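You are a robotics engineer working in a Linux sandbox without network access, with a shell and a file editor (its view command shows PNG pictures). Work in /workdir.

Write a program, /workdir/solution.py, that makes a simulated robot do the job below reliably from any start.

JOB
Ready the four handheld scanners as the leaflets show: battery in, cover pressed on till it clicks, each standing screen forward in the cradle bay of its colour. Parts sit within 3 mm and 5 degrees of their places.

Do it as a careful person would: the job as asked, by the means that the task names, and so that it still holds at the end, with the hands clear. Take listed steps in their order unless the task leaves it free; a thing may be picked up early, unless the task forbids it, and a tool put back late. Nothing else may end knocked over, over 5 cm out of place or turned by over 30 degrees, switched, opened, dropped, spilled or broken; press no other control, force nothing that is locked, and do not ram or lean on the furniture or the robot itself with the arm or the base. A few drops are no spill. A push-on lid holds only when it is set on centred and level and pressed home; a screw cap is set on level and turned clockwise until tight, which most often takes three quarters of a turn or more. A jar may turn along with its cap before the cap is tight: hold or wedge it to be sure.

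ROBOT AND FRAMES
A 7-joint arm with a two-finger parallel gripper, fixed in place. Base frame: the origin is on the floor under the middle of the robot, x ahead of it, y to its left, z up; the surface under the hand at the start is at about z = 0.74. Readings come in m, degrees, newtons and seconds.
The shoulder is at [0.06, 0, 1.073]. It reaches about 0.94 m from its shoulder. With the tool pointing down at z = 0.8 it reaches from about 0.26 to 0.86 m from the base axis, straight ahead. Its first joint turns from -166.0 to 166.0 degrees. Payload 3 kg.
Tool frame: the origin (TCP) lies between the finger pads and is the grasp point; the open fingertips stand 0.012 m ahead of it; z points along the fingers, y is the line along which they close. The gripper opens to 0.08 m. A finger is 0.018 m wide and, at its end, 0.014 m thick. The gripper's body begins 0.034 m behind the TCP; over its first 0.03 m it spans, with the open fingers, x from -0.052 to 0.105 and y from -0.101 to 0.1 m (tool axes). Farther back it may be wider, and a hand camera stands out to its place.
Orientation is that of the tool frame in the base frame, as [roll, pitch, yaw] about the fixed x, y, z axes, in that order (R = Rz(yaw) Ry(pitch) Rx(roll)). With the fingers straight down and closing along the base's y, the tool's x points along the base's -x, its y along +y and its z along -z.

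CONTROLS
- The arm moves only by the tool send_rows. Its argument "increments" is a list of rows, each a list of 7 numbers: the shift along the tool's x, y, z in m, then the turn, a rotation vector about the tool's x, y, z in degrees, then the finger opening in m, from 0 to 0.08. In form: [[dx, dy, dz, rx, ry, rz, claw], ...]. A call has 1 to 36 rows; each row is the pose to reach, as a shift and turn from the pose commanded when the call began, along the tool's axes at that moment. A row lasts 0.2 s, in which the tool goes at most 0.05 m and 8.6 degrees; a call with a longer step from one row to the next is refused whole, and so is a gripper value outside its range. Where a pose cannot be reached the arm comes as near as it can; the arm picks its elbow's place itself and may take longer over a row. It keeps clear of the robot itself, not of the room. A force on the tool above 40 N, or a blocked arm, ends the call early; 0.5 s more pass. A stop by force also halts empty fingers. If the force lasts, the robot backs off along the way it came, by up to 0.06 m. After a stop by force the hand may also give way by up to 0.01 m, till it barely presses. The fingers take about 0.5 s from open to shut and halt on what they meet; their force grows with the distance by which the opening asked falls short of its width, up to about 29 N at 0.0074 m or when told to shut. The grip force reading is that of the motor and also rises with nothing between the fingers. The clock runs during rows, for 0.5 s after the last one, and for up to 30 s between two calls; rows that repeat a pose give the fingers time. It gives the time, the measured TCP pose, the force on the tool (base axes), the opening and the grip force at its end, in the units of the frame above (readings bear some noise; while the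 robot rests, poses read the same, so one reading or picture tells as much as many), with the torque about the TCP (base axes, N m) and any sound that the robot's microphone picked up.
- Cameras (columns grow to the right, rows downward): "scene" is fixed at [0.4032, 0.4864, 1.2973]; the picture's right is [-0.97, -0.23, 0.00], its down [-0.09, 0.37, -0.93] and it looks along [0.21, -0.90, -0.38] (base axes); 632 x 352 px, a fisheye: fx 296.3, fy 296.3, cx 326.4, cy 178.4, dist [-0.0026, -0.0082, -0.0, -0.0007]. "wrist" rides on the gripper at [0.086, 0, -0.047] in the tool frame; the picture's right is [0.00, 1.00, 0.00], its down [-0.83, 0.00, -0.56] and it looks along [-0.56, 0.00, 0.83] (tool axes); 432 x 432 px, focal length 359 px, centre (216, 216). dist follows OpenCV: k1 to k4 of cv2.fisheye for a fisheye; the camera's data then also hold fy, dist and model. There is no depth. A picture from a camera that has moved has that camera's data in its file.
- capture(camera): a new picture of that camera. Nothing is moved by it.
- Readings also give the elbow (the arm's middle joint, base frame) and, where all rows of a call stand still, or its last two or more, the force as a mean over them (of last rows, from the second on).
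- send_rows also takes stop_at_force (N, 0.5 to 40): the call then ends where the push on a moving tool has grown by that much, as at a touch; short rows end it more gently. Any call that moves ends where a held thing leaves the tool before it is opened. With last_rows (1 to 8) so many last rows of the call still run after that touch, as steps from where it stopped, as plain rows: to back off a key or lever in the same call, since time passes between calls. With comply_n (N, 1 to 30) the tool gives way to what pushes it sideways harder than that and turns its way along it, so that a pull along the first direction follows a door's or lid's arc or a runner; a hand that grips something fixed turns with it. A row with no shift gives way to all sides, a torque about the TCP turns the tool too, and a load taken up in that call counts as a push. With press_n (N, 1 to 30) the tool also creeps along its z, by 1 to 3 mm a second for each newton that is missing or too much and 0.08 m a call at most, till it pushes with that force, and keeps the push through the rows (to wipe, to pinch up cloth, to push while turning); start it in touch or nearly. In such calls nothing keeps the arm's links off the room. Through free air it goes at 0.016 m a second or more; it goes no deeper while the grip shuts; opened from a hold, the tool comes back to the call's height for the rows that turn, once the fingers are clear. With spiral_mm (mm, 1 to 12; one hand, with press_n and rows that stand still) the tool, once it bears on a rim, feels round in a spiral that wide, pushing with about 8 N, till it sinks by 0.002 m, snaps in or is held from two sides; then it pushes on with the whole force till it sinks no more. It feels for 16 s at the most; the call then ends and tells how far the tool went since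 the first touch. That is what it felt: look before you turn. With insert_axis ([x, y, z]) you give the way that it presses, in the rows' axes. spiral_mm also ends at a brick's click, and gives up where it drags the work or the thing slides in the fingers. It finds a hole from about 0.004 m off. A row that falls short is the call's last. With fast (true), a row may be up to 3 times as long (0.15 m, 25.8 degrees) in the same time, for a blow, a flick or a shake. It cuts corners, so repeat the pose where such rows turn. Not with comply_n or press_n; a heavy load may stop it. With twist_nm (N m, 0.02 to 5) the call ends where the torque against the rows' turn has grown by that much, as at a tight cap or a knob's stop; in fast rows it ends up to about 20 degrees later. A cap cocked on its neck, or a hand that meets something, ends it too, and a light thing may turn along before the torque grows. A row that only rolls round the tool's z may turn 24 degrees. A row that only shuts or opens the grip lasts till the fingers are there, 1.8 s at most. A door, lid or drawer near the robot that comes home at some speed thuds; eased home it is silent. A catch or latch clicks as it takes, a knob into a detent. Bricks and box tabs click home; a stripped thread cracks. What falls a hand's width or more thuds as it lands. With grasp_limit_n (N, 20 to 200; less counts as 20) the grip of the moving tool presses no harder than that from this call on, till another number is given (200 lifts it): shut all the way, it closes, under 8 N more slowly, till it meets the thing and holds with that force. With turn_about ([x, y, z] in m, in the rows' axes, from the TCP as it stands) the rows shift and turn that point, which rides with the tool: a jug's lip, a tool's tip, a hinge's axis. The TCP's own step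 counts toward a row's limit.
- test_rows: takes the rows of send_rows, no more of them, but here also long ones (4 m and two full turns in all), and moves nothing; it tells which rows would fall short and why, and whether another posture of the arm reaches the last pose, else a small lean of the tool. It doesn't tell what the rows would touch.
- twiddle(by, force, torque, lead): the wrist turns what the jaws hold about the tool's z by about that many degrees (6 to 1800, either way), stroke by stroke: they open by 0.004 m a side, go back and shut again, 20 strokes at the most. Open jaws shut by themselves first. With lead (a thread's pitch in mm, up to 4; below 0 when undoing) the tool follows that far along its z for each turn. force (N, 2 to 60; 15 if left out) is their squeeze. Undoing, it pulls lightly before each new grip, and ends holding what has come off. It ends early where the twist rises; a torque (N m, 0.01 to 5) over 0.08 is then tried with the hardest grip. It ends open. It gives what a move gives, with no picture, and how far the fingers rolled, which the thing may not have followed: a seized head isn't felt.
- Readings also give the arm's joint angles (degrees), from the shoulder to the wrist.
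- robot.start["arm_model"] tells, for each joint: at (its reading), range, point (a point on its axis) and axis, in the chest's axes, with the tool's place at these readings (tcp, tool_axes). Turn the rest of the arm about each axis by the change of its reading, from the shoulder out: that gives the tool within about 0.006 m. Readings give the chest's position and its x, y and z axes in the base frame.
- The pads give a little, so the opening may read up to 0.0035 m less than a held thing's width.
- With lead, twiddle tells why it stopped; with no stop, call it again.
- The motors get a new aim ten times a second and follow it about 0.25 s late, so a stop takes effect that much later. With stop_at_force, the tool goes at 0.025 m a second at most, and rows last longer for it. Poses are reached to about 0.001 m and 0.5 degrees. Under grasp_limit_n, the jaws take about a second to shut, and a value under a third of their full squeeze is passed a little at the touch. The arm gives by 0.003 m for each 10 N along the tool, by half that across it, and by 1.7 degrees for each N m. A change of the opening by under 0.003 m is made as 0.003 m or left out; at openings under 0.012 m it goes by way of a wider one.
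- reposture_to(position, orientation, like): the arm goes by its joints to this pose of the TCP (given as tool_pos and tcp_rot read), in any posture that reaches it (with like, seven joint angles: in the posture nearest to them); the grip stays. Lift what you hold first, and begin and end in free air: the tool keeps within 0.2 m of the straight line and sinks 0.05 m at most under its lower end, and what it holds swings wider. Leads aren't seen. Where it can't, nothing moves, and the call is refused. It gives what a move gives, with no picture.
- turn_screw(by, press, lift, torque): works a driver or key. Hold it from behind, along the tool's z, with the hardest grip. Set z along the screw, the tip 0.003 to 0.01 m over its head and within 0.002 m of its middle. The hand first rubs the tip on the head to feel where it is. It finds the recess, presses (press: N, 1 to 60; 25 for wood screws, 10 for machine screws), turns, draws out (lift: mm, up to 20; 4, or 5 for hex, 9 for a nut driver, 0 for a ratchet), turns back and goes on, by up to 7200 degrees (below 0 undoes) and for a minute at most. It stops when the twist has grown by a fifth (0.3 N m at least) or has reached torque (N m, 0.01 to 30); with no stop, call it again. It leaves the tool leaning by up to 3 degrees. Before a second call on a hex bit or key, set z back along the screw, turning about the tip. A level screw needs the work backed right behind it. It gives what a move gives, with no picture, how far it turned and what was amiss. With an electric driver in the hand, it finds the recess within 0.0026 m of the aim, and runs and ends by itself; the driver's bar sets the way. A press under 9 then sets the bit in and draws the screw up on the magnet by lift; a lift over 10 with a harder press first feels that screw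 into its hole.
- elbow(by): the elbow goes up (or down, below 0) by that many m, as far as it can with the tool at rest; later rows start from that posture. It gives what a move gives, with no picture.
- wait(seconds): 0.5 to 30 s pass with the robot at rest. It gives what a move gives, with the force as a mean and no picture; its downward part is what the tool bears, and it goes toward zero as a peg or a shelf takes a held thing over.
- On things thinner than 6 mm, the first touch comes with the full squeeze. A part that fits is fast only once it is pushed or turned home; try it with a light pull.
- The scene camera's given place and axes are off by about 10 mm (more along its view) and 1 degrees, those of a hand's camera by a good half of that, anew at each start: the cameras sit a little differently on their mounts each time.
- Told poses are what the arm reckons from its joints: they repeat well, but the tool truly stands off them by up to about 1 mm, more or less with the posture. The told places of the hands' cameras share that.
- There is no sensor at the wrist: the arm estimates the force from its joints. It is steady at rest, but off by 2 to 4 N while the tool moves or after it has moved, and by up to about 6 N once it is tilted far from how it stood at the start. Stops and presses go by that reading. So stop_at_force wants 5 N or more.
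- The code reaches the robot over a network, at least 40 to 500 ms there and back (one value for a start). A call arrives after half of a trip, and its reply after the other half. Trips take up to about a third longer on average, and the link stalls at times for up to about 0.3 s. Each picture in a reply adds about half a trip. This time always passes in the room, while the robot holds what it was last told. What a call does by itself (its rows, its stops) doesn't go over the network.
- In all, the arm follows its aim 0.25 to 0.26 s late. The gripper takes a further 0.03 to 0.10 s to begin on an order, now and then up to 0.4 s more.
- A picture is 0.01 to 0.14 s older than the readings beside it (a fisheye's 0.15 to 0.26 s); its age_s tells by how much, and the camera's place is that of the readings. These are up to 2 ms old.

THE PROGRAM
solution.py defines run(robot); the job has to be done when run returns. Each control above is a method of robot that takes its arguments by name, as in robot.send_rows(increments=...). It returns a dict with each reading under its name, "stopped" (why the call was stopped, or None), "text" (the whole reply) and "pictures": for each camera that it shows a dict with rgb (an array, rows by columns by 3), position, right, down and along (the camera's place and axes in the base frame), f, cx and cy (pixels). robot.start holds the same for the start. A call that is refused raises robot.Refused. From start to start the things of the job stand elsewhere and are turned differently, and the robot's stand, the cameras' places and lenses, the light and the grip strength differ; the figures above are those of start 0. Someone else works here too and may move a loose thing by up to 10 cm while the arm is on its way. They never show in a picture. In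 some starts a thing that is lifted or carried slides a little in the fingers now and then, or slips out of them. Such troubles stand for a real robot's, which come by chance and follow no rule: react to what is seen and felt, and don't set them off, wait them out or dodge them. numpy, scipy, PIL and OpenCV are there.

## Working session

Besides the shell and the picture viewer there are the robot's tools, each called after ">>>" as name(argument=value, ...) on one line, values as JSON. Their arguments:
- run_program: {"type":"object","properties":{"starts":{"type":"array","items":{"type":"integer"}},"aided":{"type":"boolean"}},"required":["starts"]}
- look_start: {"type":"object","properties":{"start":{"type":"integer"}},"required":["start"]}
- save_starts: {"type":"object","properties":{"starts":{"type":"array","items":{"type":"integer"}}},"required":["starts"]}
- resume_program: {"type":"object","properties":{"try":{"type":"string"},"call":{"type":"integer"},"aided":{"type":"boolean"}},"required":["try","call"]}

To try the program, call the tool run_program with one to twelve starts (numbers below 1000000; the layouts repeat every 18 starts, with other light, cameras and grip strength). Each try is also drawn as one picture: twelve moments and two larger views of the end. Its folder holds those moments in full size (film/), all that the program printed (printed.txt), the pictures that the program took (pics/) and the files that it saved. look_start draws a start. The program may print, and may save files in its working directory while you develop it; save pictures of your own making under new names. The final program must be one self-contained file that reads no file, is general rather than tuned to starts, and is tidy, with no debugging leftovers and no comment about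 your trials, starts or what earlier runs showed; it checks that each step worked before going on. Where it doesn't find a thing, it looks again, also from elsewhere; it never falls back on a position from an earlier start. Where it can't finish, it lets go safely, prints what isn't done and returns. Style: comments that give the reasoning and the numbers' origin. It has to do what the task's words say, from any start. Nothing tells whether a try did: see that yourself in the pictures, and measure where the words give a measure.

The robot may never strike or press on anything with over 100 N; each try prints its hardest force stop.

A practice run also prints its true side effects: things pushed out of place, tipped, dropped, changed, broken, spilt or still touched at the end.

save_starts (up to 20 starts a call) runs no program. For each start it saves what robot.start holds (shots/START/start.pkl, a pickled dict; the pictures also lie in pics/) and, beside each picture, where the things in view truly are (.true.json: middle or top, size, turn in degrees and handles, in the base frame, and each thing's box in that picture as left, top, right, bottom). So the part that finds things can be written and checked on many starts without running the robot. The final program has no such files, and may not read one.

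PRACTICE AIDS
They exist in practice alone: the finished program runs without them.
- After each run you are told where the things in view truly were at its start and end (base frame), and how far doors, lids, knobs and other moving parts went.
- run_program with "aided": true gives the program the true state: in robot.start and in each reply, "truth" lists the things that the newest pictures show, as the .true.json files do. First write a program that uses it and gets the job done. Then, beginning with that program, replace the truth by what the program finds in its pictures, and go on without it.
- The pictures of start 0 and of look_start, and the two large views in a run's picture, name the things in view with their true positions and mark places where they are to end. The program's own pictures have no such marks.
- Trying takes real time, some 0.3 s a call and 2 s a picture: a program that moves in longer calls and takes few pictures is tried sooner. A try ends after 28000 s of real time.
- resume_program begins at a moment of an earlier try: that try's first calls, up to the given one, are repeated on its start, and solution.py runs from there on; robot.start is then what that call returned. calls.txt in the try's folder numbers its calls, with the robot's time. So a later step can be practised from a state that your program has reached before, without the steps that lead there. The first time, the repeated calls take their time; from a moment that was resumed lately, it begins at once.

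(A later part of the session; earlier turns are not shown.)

```bash
cd /workdir; cat src/p5_arm.py src/p6_bench.py src/p7_plan.py
```

```text
# ------------------------------------------------------------------------------------- the arm
# An aim is (x, y, z, yaw, pitch). The fingers always close along a level line. Yaw is the hand's
# heading, with the camera at its rear; a pitch above zero swings the fingertips forward.

SHOULDER = np.array([0.06, 0, 1.073])
WIDE = 0.08
FINGERTIP = 0.012


class Setback(Exception):
    """A step did not work out; the job recovers and tries again."""


def tool_pose(aim):
    return frame(aim[:3], aim[3] * Z) @ frame(turn=(180 - aim[4]) * Y)


def aim_of(tool):
    yaw = bearing(tool[:3, 1]) - 90
    forward, _, up = frame(turn=-yaw * Z)[:3, :3] @ tool[:3, 2]
    return np.array([*tool[:3, 3], yaw, bearing((-up, forward))])


def aim_for(pose, in_hand):
    """The aim that brings a thing, held like this, to this pose."""
    aim = aim_of(pose @ inv(in_hand))
    aim[:3] = pose[:3, 3] - tool_pose(aim)[:3, :3] @ in_hand[:3, 3]
    return aim


def raised(aim, height):
    return aim + [0, 0, height, 0, 0]


def backed(aim, distance):
    return aim - [*(distance * tool_pose(aim)[:3, 2]), 0, 0]


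def viewpoint(point, yaw, pitch, distance):
    """The aim that has the point in the middle of the picture at this distance."""
    focus = np.array([0.086, 0, -0.047]) + distance * np.array([-0.563, 0, 0.826])
    return np.array([*(point - tool_pose([0, 0, 0, yaw, pitch])[:3, :3] @ focus), yaw, pitch])


def polar(aim):
    """(radius, azimuth, z, wrist turn, pitch) about the first joint.

    The last joint allows wrist turns from -119 to 209, so they are counted round their middle.
    """
    out = aim[:2] - SHOULDER[:2]
    return np.array([np.hypot(*out), bearing(out), aim[2], wrap(aim[3] - bearing(out), -135),
                     aim[4]])


def from_polar(radius, azimuth, z, turn=0, pitch=0):
    x, y, _ = SHOULDER + frame(turn=azimuth * Z)[:3, 0] * radius
    return np.array([x, y, z, azimuth + turn, pitch])


def reachable(aim, spare=0.0):
    # The last joint lies 0.207 m behind the TCP and 0.088 m beside the wrist's middle, which
    # gets 0.719 m from the shoulder with the arm stretched; 0.712 keeps the elbow bent.
    fingers = tool_pose(aim)[:3, 2]
    joint = aim[:3] - 0.207 * fingers - SHOULDER
    along = joint @ fingers
    stretch = np.hypot(along, np.linalg.norm(joint - along * fingers) - 0.088)
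    radius, _, _, turn, _ = polar(aim)
    return stretch < 0.712 - spare and radius > 0.24 and -107 < turn < 197


def between(start, end, step, turn):
    """Aims from start to end in steps, swinging round the base so as to keep clear of it."""
    a, b = polar(start), polar(end)
    radial, swing, rise, wrist, pitch = b - a
    shift = np.linalg.norm([radial, np.radians(swing) * max(a[0], b[0]), rise])
    count = int(max(shift / step, np.hypot(swing + wrist, pitch) / turn)) + 1
    return [from_polar(*(a + (b - a) * k / count)) for k in range(1, count + 1)]


def shell(low, high, spacing):
    """Points on the faces of a box."""
    points = grid(*(np.linspace(a, b, int((b - a) / spacing) + 2) for a, b in zip(low, high)))
    return points[(np.isclose(points, low) | np.isclose(points, high)).any(1)]


# The gripper's body with the camera, as the data sheet spans it plus 3 mm, and the wrist behind.
BODY = np.concatenate([shell((-0.056, -0.104, -0.1), (0.108, 0.104, -0.031), 0.018),
                       shell((-0.06, -0.06, -0.3), (0.06, 0.06, -0.1), 0.05)])


def hand_points(opening):
    """Points all over the hand (tool axes). A finger thickens from 14 mm at its tip."""
    x, side, outer, z = grid((-0.009, 0, 0.009), (-1, 1), (0, 0.5, 1),
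                             np.linspace(-0.034, FINGERTIP, 9)).T
    thickness = np.interp(z, (-0.034, -0.011, FINGERTIP), (0.027, 0.017, 0.014))
    return np.concatenate([BODY, np.c_[x, side * (opening / 2 + outer * thickness), z]])


class Arm:
    def __init__(self, robot):
        self.robot = robot
        self.claw = WIDE
        self.note(robot.start)

    def note(self, reply):
        self.reply = reply
        self.tool = frame(reply["tool_pos"])
        self.tool[:3, :3] = Rotation.from_euler("xyz", reply["tcp_rot"], degrees=True).as_matrix()
        self.aim = aim_of(self.tool)
        self.opening = reply["opening"]

    def send(self, aims, **how):
        """Run through the aims, a row each. Gives the reason if the arm was stopped."""
        # 24 rows of 7 degrees stay under half a turn, so their rotation vectors are unambiguous.
        for first in range(0, len(aims), 24):
            steps = [inv(self.tool) @ tool_pose(aim) for aim in aims[first:first + 24]]
            rows = [[*step[:3, 3], *Rotation.from_matrix(step[:3, :3]).as_rotvec(degrees=True),
                     self.claw] for step in steps]
            self.note(self.robot.send_rows(increments=np.array(rows).tolist(), **how))
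            if self.reply["stopped"]:
                return self.reply["stopped"]
        return None

    def follow(self, aims, step=0.035, turn=7, **how):
        """Go by way of these aims, pausing for a row at each so as not to cut the corner."""
        path = []
        for start, end in zip([self.aim, *aims], aims):
            path += between(start, end, step, turn) + [end]
        return self.send(path, **how)

    def miss(self, aim):
        """How far the hand is off the aim; a degree counts as 1 mm, its effect at 57 mm."""
        turn = np.hypot(wrap(aim[3] - self.aim[3]), aim[4] - self.aim[4])
        return max(np.linalg.norm(aim[:3] - self.aim[:3]), turn / 1000)

    def grip(self, claw):
        self.claw = float(np.clip(claw, 0, WIDE))
        self.send([self.aim] * 2)

    def lift_elbow(self):
        """The elbow drifts sideways over many moves, which uses up the last joint's range."""
        if abs(self.reply["joint angles"][2]) > 12:
            try:
                self.note(self.robot.elbow(by=0.3))
            except self.robot.Refused:
                pass


# ----------------------------------------------------------------------------------- the bench

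LEAFLET_LEAN = 0.5                # they lean back by 28 degrees: tan 28 = 0.53
ROW_Y = np.arange(-0.8, 0.8, 0.01)


class Bench:
    """What lies where, as far as the pictures have told."""

    def __init__(self):
        self.camera = Camera()
        self.scanners = [Thing("scanner", colour) for colour in COLOURS]
        self.parts = []           # loose batteries and covers
        self.cradle = Thing("cradle")
        self.bays = {}
        self.feet = None          # for each of ROW_Y, the x at which leaflets or the edge begin
        self.inland = None        # top-down map of the distance from the table's edge

    def things(self, but=()):
        return [thing for thing in [self.cradle, *self.scanners, *self.parts]
                if not (thing.lost or thing.held or thing in but)]

    def boxes(self, but=(), grow=0.0):
        return [box for thing in self.things(but) for box in thing.boxes(grow=grow)]

    def loose(self, kind):
        return [part for part in self.things() if part.kind == kind]

    def missing(self):
        """The things that the job still needs and whose places are not known."""
        names = [thing.name for thing in [self.cradle, *self.scanners] if thing.lost]
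        for kind in SEAT:
            needed = sum(kind not in scanner.fitted for scanner in self.scanners)
            names += [kind] * (needed - len(self.loose(kind)))
        return names

    def berth(self, scanner):
        """Where a scanner is to stand: head up, its back to the cradle's rear."""
        pose = frame((0, self.bays[scanner.colour], BAY_FLOOR + scanner.half[0]))
        pose[:3, :3] = np.transpose([Z, -Y, X])
        return self.cradle.pose @ pose

    def forget(self, which=lambda thing: True):
        """Drop what is known of the loose things, or of some of them."""
        for thing in self.things([self.cradle]):
            if not thing.docked and which(thing):
                thing.lost = True
        self.parts = [part for part in self.parts if not part.lost]

    def contradicted(self, thing, views, least_seen):
        """Whether the thing should show in a view and does not. If it does, its pose is renewed."""
        doubted = False
        for view in views:
            boxes = self.boxes([thing]) + list(view.held)
            points = carry(thing.pose, thing.silhouette(thing.pose, view.eye)["at"])
            if view.shows(points, boxes).mean() > least_seen:
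                pose, match = refine(view, thing, thing.pose, self.camera.lying, boxes)
                if match.quality > GOOD:
                    thing.pose = resting(thing, pose, self.camera.table)
                    return False
                doubted = True
        return doubted

    def find_scanners(self, views):
        for scanner in self.scanners:
            if scanner.lost:
                found = [find for view in views
                         for find in spot(view, scanner, self.boxes() + list(view.held))
                         if self.on_table(find[1][:3, 3])]
                if found:
                    scanner.pose, scanner.lost = max(found, key=lambda find: find[0])[1], False

    def find_cradle(self, views):
        boxes = self.boxes([self.cradle])
        fits = [spot_cradle(view, self.cradle, boxes) for view in views]
        fits = [(pose, match) for pose, match in fits if match and match.quality > 0.55]
        if fits:
            pose, match = max(fits, key=lambda fit: fit[1].quality * fit[1].seen)
            self.cradle.pose, self.cradle.lost = resting(self.cradle, pose, self.camera.table), False
            self.bays = bay_colours(match.view, self.cradle)

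    def find_parts(self, views):
        for kind in SEAT:
            boxes = self.boxes(grow=self.camera.doubt)
            found = [find for view in views
                     for find in spot(view, Thing(kind), boxes + list(view.held))]
            for _, pose in sorted(found, key=lambda find: -find[0]):
                middle = pose[None, :3, 3]
                if self.on_table(middle[0]) and all(box_distance(middle, box)[0] > 0.012
                                                    for box in self.boxes()):
                    self.parts.append(Thing(kind, pose=pose))

    def absorb(self, views, target=None):
        """Bring everything up to date with these views. A part of the target is enough to judge."""
        self.forget(lambda thing: self.contradicted(thing, views, 0.4 if thing is target else 0.75))
        self.find_scanners(views)
        self.find_parts(views)

    def chart(self, views):
        """Map the table's extent, and from it the foot of the leaflets behind the cradle."""
        free = np.zeros((len(PLAN_AXIS),) * 2, np.uint8)
        boxes = self.boxes(grow=0.008)
        for view in views:
            cells, _ = view.from_above
            points = np.c_[PLAN_AXIS[cells], np.full(len(cells), self.camera.table)]
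            # What the things hide counts as table, but no farther than 50 mm behind the bays.
            masked = hidden(view.eye, points, boxes)
            masked &= carry(inv(self.cradle.pose), points)[:, 0] < 0.05
            bare = view.read("table", view.project(points)) > 0.6
            free[tuple(cells[masked | bare].T)] = 1
        free = cv2.morphologyEx(free, cv2.MORPH_OPEN, np.ones((3, 3)))
        # Parts not yet found leave holes of up to 90 mm, which are no edges.
        free = cv2.morphologyEx(free, cv2.MORPH_CLOSE, cv2.getStructuringElement(
            cv2.MORPH_ELLIPSE, (round(0.09 / CELL) | 1,) * 2))
        self.inland = cv2.distanceTransform(free, cv2.DIST_L2, 3) * CELL
        depths = np.arange(-0.12, 0.2, CELL)
        rows = self.depth_inland(carry(self.cradle.pose, grid(depths, ROW_Y, [0])))
        blocked = rows.reshape(len(depths), -1) == 0
        blocked[-1] = True
        self.feet = minimum_filter1d(depths[blocked.argmax(0)], 7)

    def depth_inland(self, points):
        cells = np.round((points[..., :2] - PLAN_AXIS[0]) / CELL).astype(int)
        return self.inland[tuple(np.clip(cells, 0, len(PLAN_AXIS) - 1).T)]

    def on_table(self, point):
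        """Not past the edge or the leaflets' feet: those carry pictures of the things sought."""
        return self.inland is None or self.depth_inland(point) > 0.02

    def clearance(self, points, boxes):
        """The least distance of the points from the boxes and (less 8 mm) from the leaflets."""
        room = [0.05 if points[:, 2].min() > self.camera.table else -1]
        if self.feet is not None:
            x, y, z = carry(inv(self.cradle.pose), points).T
            near = np.abs(y) < 0.6          # farther out the map ends at the table's edge
            wall = np.interp(y, ROW_Y, self.feet) + LEAFLET_LEAN * z - x - 0.008
            room.append(wall[near].min(initial=1))
        low, high = points.min(0), points.max(0)
        for box in boxes:
            middle = box[0][:3, 3]
            if np.linalg.norm(middle - np.clip(middle, low, high)) < np.linalg.norm(box[1]) + 0.05:
                room.append(box_distance(points, box).min())
        return min(room)


# ------------------------------------------------------------------------------------ planning

LOOK_BACK = 0.08      # from this far back along the fingers, the grasp point is mid-picture
CRUISE = 0.058        # whatever is carried clears the cradle's 46 mm
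# Fingertips above a thing's underside. On a battery they must end above the well's rim (8 mm).
TIP_HEIGHT = {"battery": 0.0095, "cover": 0.0025, "scanner": 0.0015}
PIVOT_X = 0.052       # a scanner is held here to swing down; its head then clears the palm by 10 mm
HANG_SHORT = 27       # the pads' friction stops that swing about this far short of upright

Grip = namedtuple("Grip", "aim opening width in_hand")


def grips(thing, pose, axes=(1,), slides=(0,), pitches=(0,), skews=(0,), lifts=(0,)):
    """Ways to take a thing, as (awkwardness, Grip).

    The fingers close along one of its axes, slid along it by a share of its length. They may
    lean to reach farther, stand askew (closing turns the thing square) and hold it higher up.
    """
    middle, upright = pose[:3, 3], np.abs(pose[2, :3]) @ thing.half
    for axis, side in product(axes, (-1, 1)):
        width = 2 * thing.half[axis]
        if abs(pose[2, axis]) > 0.5 or width > 0.07:
            continue
        yaw = bearing(side * pose[:3, axis]) - 90
        heading = frame(turn=yaw * Z)[:3, 0]
        length = min(np.abs(heading @ pose[:3, :3]) @ thing.half - 0.012, PIVOT_X)
        for slide, pitch, lift in product(slides, pitches, lifts):
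            lean = np.radians(abs(pitch))
            low = TIP_HEIGHT[thing.kind] + lift + FINGERTIP * np.cos(lean) + 0.009 * np.sin(lean)
            # Nothing may stand more than 22 mm above the TCP: the palm is at 34.
            place = middle + slide * length * heading + max(low - upright, upright - 0.022) * Z
            aim = np.array([*place, yaw, pitch])
            in_hand = inv(tool_pose(aim)) @ pose
            for skew, play in product(skews, (0.007, 0.0025)):
                opening = width / np.cos(np.radians(skew)) + 0.0003 * abs(skew) + 2 * play
                cost = abs(pitch) / 15 + abs(skew) / 6 + abs(slide) + (axis != 1) / 2 + lift * 100
                yield cost, Grip(aim + [0, 0, 0, skew, 0], min(opening, WIDE), width, in_hand)


def level(pose):
    """The pose with its most nearly upright axis set quite upright."""
    axis = np.abs(pose[2, :3]).argmax()
    up = pose[:3, axis] * np.sign(pose[2, axis])
    pivot = np.cross(up, Z)
    turn = pivot / (np.linalg.norm(pivot) + 1e-12) * angle(up, Z)
    return nudge(pose, np.r_[0, 0, 0, turn], np.eye(3))


class Planner:
    """Chooses grips, places and routes that the arm reaches without touching anything else."""

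    def __init__(self, bench, arm):
        self.bench, self.arm = bench, arm

    def room(self, aims, opening, boxes, load=None):
        """The least clearance of the hand and its load (points) at these aims; -1 out of reach."""
        if not all(reachable(aim) for aim in aims):
            return -1
        points = hand_points(opening)
        points = points if load is None else np.concatenate([points, load])
        return min(self.bench.clearance(carry(tool_pose(aim), points), boxes) for aim in aims)

    def effort(self, aim):
        """Small costs for the way there, and for a wrist far from the middle of its range."""
        turn = polar(aim)[3]
        return (np.linalg.norm(aim[:2] - self.arm.aim[:2]) + abs(turn - 30) / 400
                + abs(turn - polar(self.arm.aim)[3]) / 300)

    def best_grip(self, options, boxes, least_room=0.0, then=lambda grip: []):
        """The least awkward grip, preferring 6 mm of room; then(grip) lists the aims to follow."""
        best, best_cost = None, np.inf
        options = [(cost + self.effort(grip.aim), grip) for cost, grip in options]
        for cost, grip in sorted(options, key=lambda option: option[0]):
            if cost >= best_cost:
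                break
            room = self.room([grip.aim], grip.opening, boxes)
            if room >= least_room:
                way = [backed(grip.aim, back) for back in (0.02, 0.045, LOOK_BACK)] + then(grip)
                room = min(room, self.room(way, grip.opening, boxes))
            cost += max(0.006 - room, 0) / 0.002
            if room >= least_room and cost < best_cost:
                best, best_cost = grip, cost
        return best

    def plain_grip(self, part, pose=None):
        """Straight down across the middle of a part: the only grip that is used for fitting it."""
        pose = part.pose if pose is None else pose
        if pose[2, 2] < 0.99:
            return None
        return self.best_grip(grips(part, pose), self.bench.boxes([part]) + part.boxes(pose), 0.001)

    def any_grip(self, thing):
        """Any grip that will do for moving a thing to a better place."""
        lifts = {"battery": (-0.006, 0), "cover": (0,), "scanner": (0.003, 0.009)}[thing.kind]
        options = grips(thing, thing.pose, (0, 1, 2), (0, -0.5, 0.5, -0.95, 0.95),
                        (0, -10, 10, -18, 18, -26, -33, -40), (0, -10, 10, -20, 20), lifts)
        return self.best_grip(options, self.bench.boxes())

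    def seat_aim(self, scanner, kind, in_hand, pose=None):
        """The aim that seats a part, held like this, on the scanner, either end forward."""
        pose = scanner.pose if pose is None else pose
        boxes = self.bench.boxes([scanner])
        aims = [aim_for(pose @ SEAT[kind] @ frame(turn=turn * Z), in_hand) for turn in (0, 180)]
        aims = [aim for aim in aims if reachable(aim, 0.004) and self.room(
            [aim, raised(aim, LOOK_BACK)], 2 * HALF[kind][1] + 0.012, boxes) > 0.002]
        return min(aims, key=self.effort, default=None)

    def dock_pitch(self, scanner):
        """The least lean of the hand with which it reaches over this scanner's bay."""
        berth = self.bench.berth(scanner)
        above = [*carry(berth, np.array([0.06, 0, 0.01])), bearing(berth[:3, 2])]
        return next((pitch for pitch in range(0, 25)
                     if all(reachable(raised(np.array(above + [pitch]), up), 0.004)
                            for up in (0, 0.05))), 25)

    def swing(self, scanner, grip, more=0):
        """The aims that raise a loosely held scanner by its head, its tail staying where it is.

        The hand leans as it rises, so that the scanner ends in line with the fingers or beyond.
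        """
        tail = grip.in_hand[:3, 0] * -1
        way = tool_pose(grip.aim)[:3, :3] @ tail
        # With the camera at the head end the fingertips swing forward, else backward.
        lean = -np.sign(tail[0]) * (HANG_SHORT + more) + max(self.dock_pitch(scanner) + 3, 6)
        arm = PIVOT_X + scanner.half[0]
        aims = [grip.aim + [*(arm * ((1 - np.cos(t)) * way + np.sin(t) * Z)), 0, lean * t / 1.05]
                for t in np.linspace(0.21, 1.05, 5)]
        return aims + [raised(aims[-1], 0.018)]

    def pivot_grip(self, scanner, pose=None, others=()):
        """A grip near the head from which the scanner swings down with its screen to the camera."""
        pose = scanner.pose if pose is None else pose
        options = [(cost, grip) for cost, grip in grips(scanner, pose, slides=(-1, 1))
                   if inv(grip.in_hand)[0, 3] > 0 and grip.in_hand[1, 1] < 0]
        boxes = self.bench.boxes([scanner]) + list(others)
        return self.best_grip(options, boxes, 0.003, lambda grip: self.swing(scanner, grip))

    def clear_patch(self, thing, in_hand, opening, suits):
        """(pose, aim) for setting the held thing down near the robot, 30 mm clear of the rest."""
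        boxes = self.bench.boxes()
        flat = resting(thing, level(self.arm.tool @ in_hand), self.bench.camera.table)
        flat[:2, 3] = 0
        facing = bearing(flat[:3, 1]) - 90
        options = []
        for radius, azimuth, turn in product(np.arange(0.38, 0.65, 0.04), range(-90, 135, 4),
                                             range(0, 360, 45)):
            x, y = from_polar(radius, azimuth, 0)[:2]
            if self.bench.depth_inland(np.array([x, y])) > thing.half[0] + 0.04:
                pose = frame((x, y, 0), (azimuth + turn - facing) * Z) @ flat
                aim = aim_for(pose, in_hand)
                options.append((self.effort(aim) + 2 * abs(radius - 0.52), pose, aim))
        outside = shell(-thing.half, thing.half, 0.015) * [1, 1, 0.5]
        for _, pose, aim in sorted(options, key=lambda option: option[0]):
            if (self.bench.clearance(carry(pose, outside), boxes) > 0.03
                    and self.room([aim, raised(aim, CRUISE)], opening, boxes) > 0.004
                    and suits(pose)):
                return pose, aim
        return None

    def route(self, goal, load):
        """Aims that lead to the goal: up, across and down, drawn in or higher where needed."""
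        here, boxes = self.arm.aim, self.bench.boxes()
        opening = max(self.arm.opening, self.arm.claw)
        points = hand_points(opening) if load is None else np.r_[hand_points(opening), load]
        depth = max(aim[2] - carry(tool_pose(aim), points)[:, 2].min() for aim in (here, goal))
        for extra, radius in product((0, 0.04, 0.12, 0.16), (1, 0.64, 0.54, 0.44)):
            top = self.bench.camera.table + CRUISE + depth + extra
            first, last = (raised(aim, max(top - aim[2], 0)) for aim in (here, goal))
            inner = [from_polar(radius, *polar(aim)[1:]) for aim in (first, last)
                     if polar(aim)[0] > radius]
            way = [first, *inner, last]
            between_them = [aim for a, b in zip(way, way[1:]) for aim in between(a, b, 0.025, 10)]
            if self.room(between_them[:-1] or [last], opening, boxes, load) > 0.004:
                way = [here, *way, goal]
                return [b for a, b in zip(way, way[1:-1]) if np.abs(a - b).max() > 0.001] + [goal]
        return None
```

```bash
cd /workdir; cat src/p8_job.py dev.py
```

```text
# ------------------------------------------------------------------------------------- the job

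# Rings of survey views, as (radius, height above the table, pitch): the whole table, then its
# near part from steeply above, then its far part from closer by.
RINGS = ((0.41, 0.30, 0), (0.37, 0.28, -22), (0.55, 0.22, -5))
# Calibration views of one scanner, as (wrist turn, pitch, distance).
ROUND_VIEWS = ((-80, -10, 0.2), (-20, 18, 0.22), (0, -28, 0.19), (60, 0, 0.17), (100, -25, 0.24),
               (160, 0, 0.2))
TOUCH = 7             # N; the arm's force reading wanders by up to 4 N on the move
TRIES = 5             # at each step of each scanner


class Job:
    def __init__(self, robot):
        self.arm, self.bench = Arm(robot), Bench()
        self.plan = Planner(self.bench, self.arm)
        self.camera = self.bench.camera
        self.held = self.grip = self.in_hand = None
        self.azimuths = []        # those in which there is table
        self.charted = []         # the views from which the table is mapped

    # ---- moving

    def load(self):
        """Points on the held thing, in tool axes."""
        if self.held is None:
            return None
        return np.concatenate([carry(pose, shell(-half, half, 0.02))
                               for pose, half in self.held.boxes(self.in_hand)])

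    def check_hold(self):
        # The pads give, so the opening reads up to 3.5 mm less than the width that is held.
        if self.held and (self.arm.opening < self.grip.width - 0.005
                          or self.arm.reply["finger_force"] < 2):
            thing, self.held = self.held, None
            thing.pose, thing.held, thing.lost = self.arm.tool @ self.in_hand, False, True
            raise Setback(f"the {thing.name} slipped out of the fingers")

    def move(self, aims, **how):
        """A move through free air: any stop is a setback."""
        stopped = self.arm.follow(aims, **how)
        self.check_hold()
        if stopped:
            raise Setback(stopped)

    def settle(self, aim, within):
        """Rows count from the last aim, which a push or a stretched arm shifts: so make sure."""
        for _ in range(3):
            if self.arm.miss(aim) > within:
                self.move([aim])
        if self.arm.miss(aim) > 0.004:
            raise Setback("the arm does not get to its aim")

    def travel(self, goal, within=0.003):
        self.arm.lift_elbow()
        way = self.plan.route(goal, self.load())
        if way is None:
            raise Setback("there is no clear way for the hand")
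        self.move(way)
        self.settle(goal, within)

    def lower(self, aim, force=TOUCH, step=0.005):
        """Go to the aim, or till a touch. Gives by how much the hand ends above the aim."""
        for _ in range(2):        # a false touch does not come again in the same place
            before = self.arm.aim[2]
            stopped = self.arm.follow([aim], step=step, stop_at_force=force)
            self.check_hold()
            if not stopped or self.arm.aim[2] - aim[2] < 0.004 or before - self.arm.aim[2] < 0.002:
                break
            self.move([raised(self.arm.aim, 0.0015)])
        return self.arm.aim[2] - aim[2]

    def let_go(self, play=0.006):
        """Open just enough, and draw back along the fingers."""
        thing, self.held = self.held, None
        thing.pose, thing.held = self.arm.tool @ self.in_hand, False
        self.arm.grip(self.grip.width + 2 * play)
        self.move([backed(self.arm.aim, LOOK_BACK)])

    # ---- looking

    def look(self):
        picture = self.arm.robot.capture(camera="wrist")["pictures"]["wrist"]
        held = self.held.boxes(self.arm.tool @ self.in_hand, 0.002) if self.held else []
        return View(picture, self.arm.tool, self.arm.opening, self.camera, held)

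    def view_from(self, aim):
        self.travel(aim, 0.01)
        return self.look()

    def sweep(self):
        """The first ring of views, both ways from where the hand is till the table ends."""
        radius, height, pitch = RINGS[0]
        start = polar(self.arm.aim)[1]
        views, share = {}, {}
        for way in (20, -20) if start > 20 else (-20, 20):
            for azimuth in np.arange(start + way * bool(views), 7.5 * way, way):
                views[azimuth] = self.view_from(
                    from_polar(radius, azimuth, self.camera.table + height, 0, pitch))
                share[azimuth] = table_colour(views[azimuth].rgb)[1]
                if share[azimuth] < 0.4 and azimuth != start:
                    break
        self.camera.white = table_colour(views[max(share, key=share.get)].rgb)[0]
        self.azimuths = sorted(azimuth for azimuth in views if share[azimuth] > 0.3)
        return [views[azimuth] for azimuth in self.azimuths]

    def ring(self, radius, height, pitch):
        azimuths = self.azimuths
        if polar(self.arm.aim)[1] > np.mean(azimuths):
            azimuths = azimuths[::-1]
        aims = [from_polar(radius, azimuth, self.camera.table + height, 0, pitch)
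                for azimuth in azimuths]
        return [self.view_from(aim) for aim in aims
                if self.plan.room([aim], WIDE, self.bench.boxes()) > 0.01]

    def look_at(self, point, distance):
        """A view with the point in its middle, from the robot's side if that can be had."""
        azimuth = polar(np.r_[point, 0, 0])[1]
        for turn, pitch in product((0, 40, -40, 90, 180), (-12, 5, -28)):
            aim = viewpoint(point, azimuth + turn, pitch, distance)
            if self.plan.room([aim], WIDE, self.bench.boxes(), self.load()) > 0.01:
                return self.view_from(aim)
        raise Setback("there is no place to look from")

    def get_bearings(self):
        """Find the scanners and the cradle, calibrate the camera, then find everything anew."""
        bench, views = self.bench, self.sweep()
        for ring in (None, *RINGS[1:]):
            views += self.ring(*ring) if ring else []
            bench.find_scanners(views)
            bench.find_cradle(views)
            if not bench.cradle.lost:
                break
        else:
            raise Setback("the cradle is not to be seen")
        bench.chart(views)
        self.calibrate()
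        # Only a view of the whole row rules out a fit that is one bay off.
        views.append(self.look_at(carry(bench.cradle.pose, np.array([-0.03, 0, 0.02])), 0.4))
        bench.forget()
        bench.find_scanners(views)
        bench.find_cradle(views[-1:])
        bench.chart(views)
        bench.find_parts(views)
        bench.chart(views)
        self.charted = views

    def calibrate(self):
        """The camera sits some 5 mm off its told place, and the well has under 1 mm of play."""
        bench = self.bench
        for scanner in sorted((scanner for scanner in bench.scanners if not scanner.lost),
                              key=lambda s: abs(polar(aim_of(s.pose))[0] - 0.5)):
            top = scanner.pose[:3, 3] + scanner.half[2] * Z
            azimuth, matches = polar(aim_of(scanner.pose))[1], []
            for turn, pitch, distance in ROUND_VIEWS:
                aim = viewpoint(top, azimuth + turn, pitch, distance)
                if self.plan.room([aim], WIDE, bench.boxes()) > 0.015:
                    _, match = search(self.view_from(aim), scanner, [scanner.pose], table_shifts(6),
                                      ANYHOW, bench.boxes([scanner]))
                    if match and match.quality > GOOD:
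                        matches.append(match)
            if len(matches) >= 4 and calibrate(self.camera, scanner, matches, bench.boxes([scanner])):
                return
        raise Setback("the camera could not be calibrated")

    def seek(self, places=()):
        """Look for whatever is missing: first where things were last, then all over the table."""
        bench = self.bench
        for point in places:
            if bench.missing():
                bench.absorb([self.look_at(np.r_[point[:2], self.camera.table], 0.34)])
        for ring in (RINGS[1], RINGS[0], RINGS[2]):
            if bench.missing():
                views = self.ring(*ring)
                self.charted += views
                bench.chart(self.charted)
                bench.absorb(views)

    # ---- taking and setting down

    def reach_for(self, thing, choose):
        """Bring the open fingers round a thing, after a last look: it may have been moved."""
        for looks in range(5):
            grip = choose()
            if grip is None:
                raise Setback(f"there is no way to take the {thing.name}")
            above = backed(grip.aim, LOOK_BACK)
            if looks and self.arm.miss(above) < 0.015:
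                break
            self.arm.claw = WIDE
            self.travel(above, 0.01)
            self.bench.absorb([self.look()], thing)
            if thing.lost:
                raise Setback(f"the {thing.name} is no longer where it was")
        else:
            raise Setback(f"the {thing.name} does not keep still")
        self.arm.claw = grip.opening
        self.move([above])
        if self.lower(grip.aim) > 0.003:
            raise Setback(f"the fingers met something beside the {thing.name}")
        self.settle(grip.aim, 0.001)
        return grip

    def close_on(self, thing, grip, claw=0.0):
        self.arm.grip(claw)
        if abs(self.arm.opening - grip.width) > 0.0035:
            self.arm.grip(grip.opening)
            thing.lost = True
            raise Setback(f"the fingers did not get the {thing.name}")
        self.held, self.grip, self.in_hand, thing.held = thing, grip, grip.in_hand, True

    def take(self, thing, choose):
        self.close_on(thing, self.reach_for(thing, choose))
        self.move([raised(self.arm.aim, CRUISE)], step=0.02)

    def measure_hold(self, view, boxes=()):
        """Measure how the held thing sits in the fingers: it may have slid or turned."""
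        thing, tool = self.held, view.tool
        pose, match = refine(view, thing, tool @ self.in_hand, IN_HAND, boxes, tool[:3, :3])
        if match.quality < GOOD:
            guesses = [tool @ frame(turn=turn * Y) @ self.in_hand for turn in range(-40, 41, 4)]
            shifts = grid(np.arange(-0.02, 0.021, 0.002), [0], np.arange(-0.008, 0.021, 0.002))
            pose, match = search(view, thing, guesses, shifts @ tool[:3, :3].T,
                                 (0.005, 0.001, 0.005, 1, 8, 1), boxes, tool[:3, :3])
        if not match or match.quality < 0.5:
            return False
        self.in_hand = inv(tool) @ pose
        view.held = thing.boxes(pose, 0.002)
        return True

    def set_down(self, suits=lambda pose: True):
        """Put the held thing on a clear patch of table, one that suits if there is any."""
        thing, opening = self.held, self.grip.width + 0.012
        for looks in range(4):
            patch = (self.plan.clear_patch(thing, self.in_hand, opening, suits)
                     or self.plan.clear_patch(thing, self.in_hand, opening, lambda pose: True))
            if patch is None:
                raise Setback(f"there is no room to set the {thing.name} down")
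            above = raised(patch[1], CRUISE)
            if looks and self.arm.miss(above) < 0.015:
                break
            self.travel(above)
            view = self.look()
            self.measure_hold(view)
            self.bench.absorb([view])
        self.travel(above)
        self.lower(raised(patch[1], -0.002))
        self.let_go()
        thing.pose = resting(thing, level(thing.pose), self.camera.table)

    def shift(self, thing, suits):
        """Move a thing that is too far, hemmed in or turned the wrong way to a better place."""
        self.take(thing, lambda: self.plan.any_grip(thing))
        self.set_down(suits)

    # ---- battery and cover

    def fetch(self, kind):
        """Take a loose part by the plain grip, moving it within reach first if need be."""
        plan = self.plan
        parts = sorted(self.bench.loose(kind), key=lambda part: polar(aim_of(part.pose))[0])
        part = next((part for part in parts if plan.plain_grip(part)), None)
        if part is None:
            part = next((part for part in parts if plan.any_grip(part)), None)
            if part is None:
                raise Setback(f"no {kind} can be reached")
            self.shift(part, lambda pose: plan.plain_grip(part, pose))
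        self.take(part, lambda: plan.plain_grip(part))
        return part

    def measure_scanner(self, view, scanner, boxes):
        """Measure a scanner from close by. Its height is left free, as the arm's own is 1 mm off."""
        pose, match = refine(view, scanner, scanner.pose, self.camera.lying,
                             self.bench.boxes([scanner]) + boxes)
        if match.quality < GOOD:
            scanner.lost = True
            raise Setback(f"the {scanner.name} is no longer where it was")
        scanner.pose = pose

    def line_up(self, scanner, part):
        """Hover over the seat, and steer by pictures that show both the part and the scanner."""
        heights = [0.04, 0.017]                  # the lower leaves 8 mm under the part
        for looks in range(5):
            aim = self.plan.seat_aim(scanner, part.kind, self.in_hand)
            if aim is None:
                raise Setback(f"the {scanner.name} cannot be reached")
            if looks >= 2 and self.arm.miss(raised(aim, heights[1])) < 0.0015:
                break
            hover = raised(aim, heights[min(looks, 1)])
            if looks:
                self.move([hover], step=0.02)
            else:
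                self.travel(hover)
            view = self.look()
            if not self.measure_hold(view):
                raise Setback(f"the {part.name} cannot be made out in the fingers")
            slid = inv(self.grip.in_hand) @ self.in_hand
            if angle(slid[:3, 2], Z) > 6 or abs(slid[0, 3]) > 0.01 or abs(slid[2, 3]) > 0.004:
                raise Setback(f"the {part.name} has slid in the fingers")
            self.measure_scanner(view, scanner, view.held)
        self.settle(raised(aim, heights[1]), 0.0004)
        return aim

    def fit(self, scanner, kind):
        """Put a battery into a scanner, or click a cover onto it, and see that it sits."""
        plan = self.plan
        nominal = inv(tool_pose([0, 0, 0.01, 0, 0]))
        if plan.seat_aim(scanner, kind, nominal) is None:
            self.shift(scanner, lambda pose: plan.pivot_grip(scanner, pose, self.full_row(scanner)))
        part = self.fetch(kind)
        for _ in range(3):
            aim = self.line_up(scanner, part)
            # A part that has caught on the rim stays 8 mm up; a cover rests 1.5 mm up till pressed.
            high = self.lower(raised(aim, -0.002), step=0.003) - 0.002
            if high < 0.0045:
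                break
            self.move([raised(self.arm.aim, 0.02)], step=0.01)
        else:
            raise Setback(f"the {kind} does not go onto the {scanner.name}")
        if kind == "cover" and not self.click():
            self.move([raised(self.arm.aim, CRUISE)], step=0.01)
            raise Setback(f"the cover does not click on the {scanner.name}")
        self.let_go()
        self.bench.parts.remove(part)
        self.check_seat(scanner, part)

    def click(self):
        """Press the held cover, harder each time, till its catch is heard."""
        for force in (0, 16, 23, 30):
            if force:
                self.arm.send([self.arm.aim] * 7, press_n=force)
            if any(sound in self.arm.reply["text"] for sound in ("snap", "click")):
                return True
        return False

    def check_seat(self, scanner, part):
        view = self.look()
        self.measure_scanner(view, scanner, part.boxes(scanner.pose @ SEAT[part.kind], 0.001))
        seat = scanner.pose @ SEAT[part.kind]
        pose, match = refine(view, part, seat, (0.002, 0.002, 0.002, 2, 2, 2),
                             [(scanner.pose, scanner.half - 0.0005)])
        if match.quality < 0.5 or gap(pose, seat) > 0.003 or angle(pose[:3, 2], Z) > 5:
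            raise Setback(f"the {part.kind} does not sit right on the {scanner.name}")
        scanner.fitted.append(part.kind)
        scanner.redraw()

    # ---- the cradle

    def full_row(self, scanner):
        """The boxes that the other scanners will fill once they stand in their bays."""
        return [box for other in self.bench.scanners if other is not scanner
                for box in other.boxes(self.bench.berth(other))]

    def make_way(self, scanner):
        """Move a scanner if it cannot be raised where it lies, now or when the others stand."""
        def suits(pose):
            return self.plan.pivot_grip(scanner, pose, self.full_row(scanner))

        if not suits(scanner.pose):
            self.shift(scanner, suits)

    def pinch(self, force):
        """Hold the scanner just tightly enough to bear it, so that it can swing between the pads."""
        short = 0.002                            # of its width: about 8 N
        for _ in range(4):
            self.arm.grip(self.grip.width - short)
            got = self.arm.reply["finger_force"]
            if abs(got - force) < 2.5:
                return
            short += np.clip((force - got) / 4000, -0.001, 0.001)     # about 4 N a millimetre
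            self.arm.grip(self.grip.width + 0.004)   # the fingers take no step under 3 mm

    def raise_up(self, scanner):
        """Take a scanner near its head and let it swing down till it is in line with the fingers."""
        grip = self.reach_for(scanner, lambda: self.plan.pivot_grip(scanner))
        self.close_on(scanner, grip)
        self.arm.grip(grip.width + 0.004)
        self.pinch(8)
        way = self.plan.swing(scanner, grip)
        self.arm.send([aim for a, b in zip([self.arm.aim, *way], way)
                       for aim in between(a, b, 0.012, 4)] + [way[-1]] * 2)
        self.check_hold()
        self.arm.grip(0)
        # It swings about the pads' edge, which leaves it 10 mm off their middle and 7 mm lower.
        self.in_hand = frame((0.0095, 0, PIVOT_X + 0.007), -self.plan.dock_pitch(scanner) * Y)
        self.in_hand[:3, :3] = self.in_hand[:3, :3] @ np.transpose([-Z, -Y, -X])
        if not self.measure_hold(self.look()):
            raise Setback(f"the {scanner.name} cannot be made out in the fingers")

    def dock(self, scanner):
        """Stand a scanner in its bay, and see that it stands right."""
        bench, cradle = self.bench, self.bench.cradle
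        self.make_way(scanner)
        self.raise_up(scanner)
        hover = BAY_MOUTH - BAY_FLOOR + 0.012
        for _ in range(3):
            for looks in range(4):
                aim = aim_for(bench.berth(scanner), self.in_hand)
                if self.plan.room([aim, raised(aim, hover)], self.arm.opening, bench.boxes()) < 0:
                    raise Setback(f"the {scanner.name} hangs at the wrong angle for its bay")
                if looks and self.arm.miss(raised(aim, hover)) < 0.002:
                    break
                self.travel(raised(aim, hover))
                view = self.look()
                self.measure_hold(view)
                pose, match = refine(view, cradle, cradle.pose, (0.002, 0.002, 0, 0, 0, 0.2),
                                     bench.boxes([cradle]) + view.held)
                if match.quality > GOOD and len(match.points) > 30:
                    cradle.pose = pose
            self.settle(raised(aim, hover), 0.0006)
            if self.lower(raised(aim, -0.003), force=10, step=0.004) < 0.007:
                break
            self.move([raised(aim, hover)], step=0.01)
        else:
            raise Setback(f"the {scanner.name} does not go into its bay")
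        self.let_go()
        self.check_berth(scanner, self.look())

    def check_berth(self, scanner, view):
        berth = self.bench.berth(scanner)
        pose, match = refine(view, scanner, berth, (0.003, 0.003, 0.003, 3, 3, 3),
                             self.bench.boxes([scanner], -0.001))
        scanner.docked = (match.quality > 0.5 and gap(pose, berth) < 0.003
                          and angle(pose[:3, 0], Z) < 5)
        scanner.pose, scanner.lost = pose, match.quality <= 0.5
        if not scanner.docked:
            raise Setback(f"the {scanner.name} does not stand right in its bay")

    # ---- the whole

    def recover(self):
        """After a setback: get clear, put down what is held, and find what has gone astray."""
        self.arm.follow([raised(self.arm.aim, max(0, self.camera.table + 0.1 - self.arm.aim[2]))],
                        step=0.02)
        self.check_hold()
        if self.held:
            self.set_down()
        places = [thing.pose[:3, 3] for thing in self.bench.scanners
                  if thing.lost and thing.pose is not None]
        self.seek(places or [self.arm.aim[:3]])

    def attempt(self, step, *arguments):
        """Carry out a step, recovering from setbacks. Tells whether it was done."""
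        for tries in range(TRIES):
            try:
                if tries:
                    self.recover()
                if not any(isinstance(thing, Thing) and thing.lost for thing in arguments):
                    step(*arguments)
                    return True
            except Setback as setback:
                print(f"Setback: {setback}.")
        return False

    def work(self):
        scanners = self.bench.scanners
        self.get_bearings()
        self.attempt(self.seek)
        for kind, before in (("battery", []), ("cover", ["battery"])):
            for scanner in scanners:
                if scanner.fitted == before:
                    self.attempt(self.fit, scanner, kind)
        ready = [scanner for scanner in scanners if "cover" in scanner.fitted]
        for scanner in ready:
            self.attempt(self.make_way, scanner)
        for scanner in ready:
            self.attempt(self.dock, scanner)

    def report(self):
        for scanner in self.bench.scanners:
            undone = [f"no {kind}" for kind in SEAT if kind not in scanner.fitted]
            undone += [] if scanner.docked else ["not in its bay"]
            if undone:
                print(f"Not done: the {scanner.name} ({', '.join(undone)}).")


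def run(robot):
    job = Job(robot)
    try:
        job.work()
        job.travel(from_polar(0.45, polar(job.arm.aim)[1], job.camera.table + 0.25), 0.01)
    except Setback as setback:
        print(f"Stopped: {setback}.")
    job.report()

# ===== development logging =====
import pickle as _pk, time as _tm, os as _os
_LOG=open('log.txt','w'); _T={'truth':{},'n':0,'calls':0,'cpu':_tm.process_time()}
def L(*a):
    _LOG.write(' '.join(str(x) for x in a).replace('np.float64','')+'\n'); _LOG.flush()
def _r(x,k=1,m=1000): return np.round(np.array(x,float)*m,k).tolist()
def _show(T): return _r(T[:3,3]),_r(Rotation.from_matrix(T[:3,:3]).as_euler('xyz',degrees=True),1,1)
_STD=('time','tool_pos','tcp_rot','wrist_force','moment','opening','finger_force','joint angles','elbow','chest position','chest axes',"joints allow a turn about the tool's z of")
class _R:
    def __init__(s,r): s._r=r; s.start=r.start; s.Refused=r.Refused
    def __getattr__(s,n):
        def f(**k):
            rep=getattr(s._r,n)(**k); _T['calls']+=1
            if n=='capture': _T['cap']=rep
            else:
                extra=[l for l in rep['text'].split('\n') if l.split(':')[0] not in _STD]
                L('   c%d'%_T['calls'],n[:4],len(k.get('increments',[])),{a:b for a,b in k.items() if a!='increments'} or '','t',rep['time'],_r(rep['tool_pos']),'F',rep['wrist_force'],'o',rep['opening'],rep['finger_force'],'q',np.round(rep['joint angles']).astype(int).tolist(),extra or '')
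            return rep
        return f
_look=Job.look
def look(s):
    v=_look(s); _T['n']+=1; cap=_T['cap']
    cap['last']={k:x for k,x in s.arm.reply.items() if k not in('pictures','truth')}
    cap['state']=dict(camera=dict(vars(s.camera)),held=s.held and s.held.name,in_hand=s.in_hand,things=[(t.kind,t.colour,t.pose,list(t.fitted),t.lost,t.docked) for t in [s.bench.cradle,*s.bench.scanners,*s.bench.parts]])
    _pk.dump(cap,open('v%03d.pkl'%_T['n'],'wb')); L('  LOOK v%03d'%_T['n'],'c%d'%_T['calls']); return v
Job.look=look
def _truth(pose):
    ts=_T['cap'].get('truth') or []
    if not ts: return ''
    t=min(ts,key=lambda t:np.linalg.norm(pose[:3,3]-t['centre'])); return 'T',t['name'][:9],_r(pose[:3,3]-t['centre']),t.get('yaw'),t.get('tilt')
_refine=refine
def refine(view,thing,start,leeway,*a,**k):
    p,m=_refine(view,thing,start,leeway,*a,**k)
    import sys
    who=sys._getframe(1).f_code.co_name
    if who not in('search','<listcomp>') and not (who=='contradicted' and m.quality>0.85 and gap(p,start)<0.003):
        L('    fit',who,thing.name,'q %.2f seen %.2f'%(m.quality,m.seen),'d',_show(inv(start)@p),_truth(p))
    return p,m
def _wrap(cls,name,after=None):
    f=getattr(cls,name)
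    def g(s,*a,**k):
        L(name.upper(),*[x.name if isinstance(x,Thing) else x for x in a if isinstance(x,(Thing,str))],'cpu %.0f'%(_tm.process_time()-_T['cpu']))
        try: r=f(s,*a,**k)
        except Setback as e:
            if not getattr(e,'told',0): L('!! SETBACK',e); e.told=1
            raise
        if after: L('  ->',name,after(s,r))
        return r
    setattr(cls,name,g)
for _n in('fit','fetch','shift','set_down','dock','raise_up','recover','check_seat','check_berth','line_up'): _wrap(Job,_n)
_wrap(Job,'calibrate',lambda s,r:(_show(s.camera.error),s.camera.table))
_wrap(Job,'get_bearings',lambda s,r:(s.bench.missing(),_show(s.bench.cradle.pose),s.bench.bays))
_wrap(Job,'seek',lambda s,r:s.bench.missing())
_wrap(Job,'reach_for',lambda s,r:(_r(polar(r.aim),3,1),r.opening,r.width))
_wrap(Job,'measure_hold',lambda s,r:(r,_show(s.in_hand),_show(inv(s.grip.in_hand)@s.in_hand)))
_lower=Job.lower
def lower(s,aim,*a,**k):
    r=_lower(s,aim,*a,**k); L('  -> lower',_r(s.arm.aim[:3]-aim[:3]),_r([wrap(s.arm.aim[3]-aim[3]),s.arm.aim[4]-aim[4]],2,1)); return r
Job.lower=lower
_run=run
def run(robot):
    _run(_R(robot)); L('END cpu %.0f'%(_tm.process_time()-_T['cpu']))
```

>>> run_program(starts=[0], aided=true)

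```text
start 0: the program ran to its end; ended at 685 s after 452 calls; force stops 0; side effects: none; picture: runs/011_start0/film.png
truly, at the start (base frame, m): yellow handheld scanner middle [0.513, 0.062, 0.752], turned -88.0 degrees; blue battery middle [0.507, 0.487, 0.748], turned -6.0 degrees; red handheld scanner middle [0.691, 0.319, 0.752], turned 150.0 degrees; blue battery middle [0.664, 0.45, 0.748], turned 92.0 degrees; green handheld scanner middle [0.628, -0.019, 0.752], turned 87.0 degrees; blue battery middle [0.47, 0.343, 0.748], turned 150.0 degrees; white handheld scanner middle [0.586, 0.15, 0.752], turned 84.0 degrees; blue battery middle [0.574, 0.396, 0.748], turned 175.0 degrees; black battery cover middle [0.429, -0.211, 0.746], turned 28.0 degrees; black battery cover middle [0.609, -0.221, 0.746], turned -104.0 degrees; black battery cover middle [0.557, -0.125, 0.746], turned -132.0 degrees; black battery cover middle [0.767, -0.279, 0.746], turned -38.0 degrees
truly, at the end (base frame, m): yellow handheld scanner middle [0.513, 0.062, 0.752], turned -88.0 degrees; red handheld scanner middle [0.779, 0.144, 0.831], turned 90.0 degrees; green handheld scanner middle [0.629, -0.019, 0.752], turned 87.0 degrees; blue battery middle [0.517, 0.063, 0.764], turned 92.0 degrees; white handheld scanner middle [0.78, -0.032, 0.831], turned 90.0 degrees; black battery cover middle [0.511, 0.02, 0.76], turned 92.0 degrees; black battery cover middle [0.618, -0.017, 0.775], turned -90.0 degrees; black battery cover middle [0.798, 0.144, 0.835], turned -90.0 degrees; black battery cover middle [0.798, -0.032, 0.835], turned -90.0 degrees
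Setback: the cover has slid in the fingers.
Setback: there is no room to set the cover down.
Setback: there is no room to set the cover down.
Setback: there is no room to set the cover down.
Setback: there is no room to set the cover down.
Setback: the cover slipped out of the fingers.
Setback: the cover cannot be made out in the fingers.
Setback: the cover has slid in the fingers.
Setback: there is no room to set the cover down.
Setback: there is no room to set the cover down.
Setback: there is no room to set the cover down.
Setback: the cover slipped out of the fingers.
Not done: the yellow scanner (no cover, not in its bay).
Not done: the green scanner (no cover, not in its bay).
```

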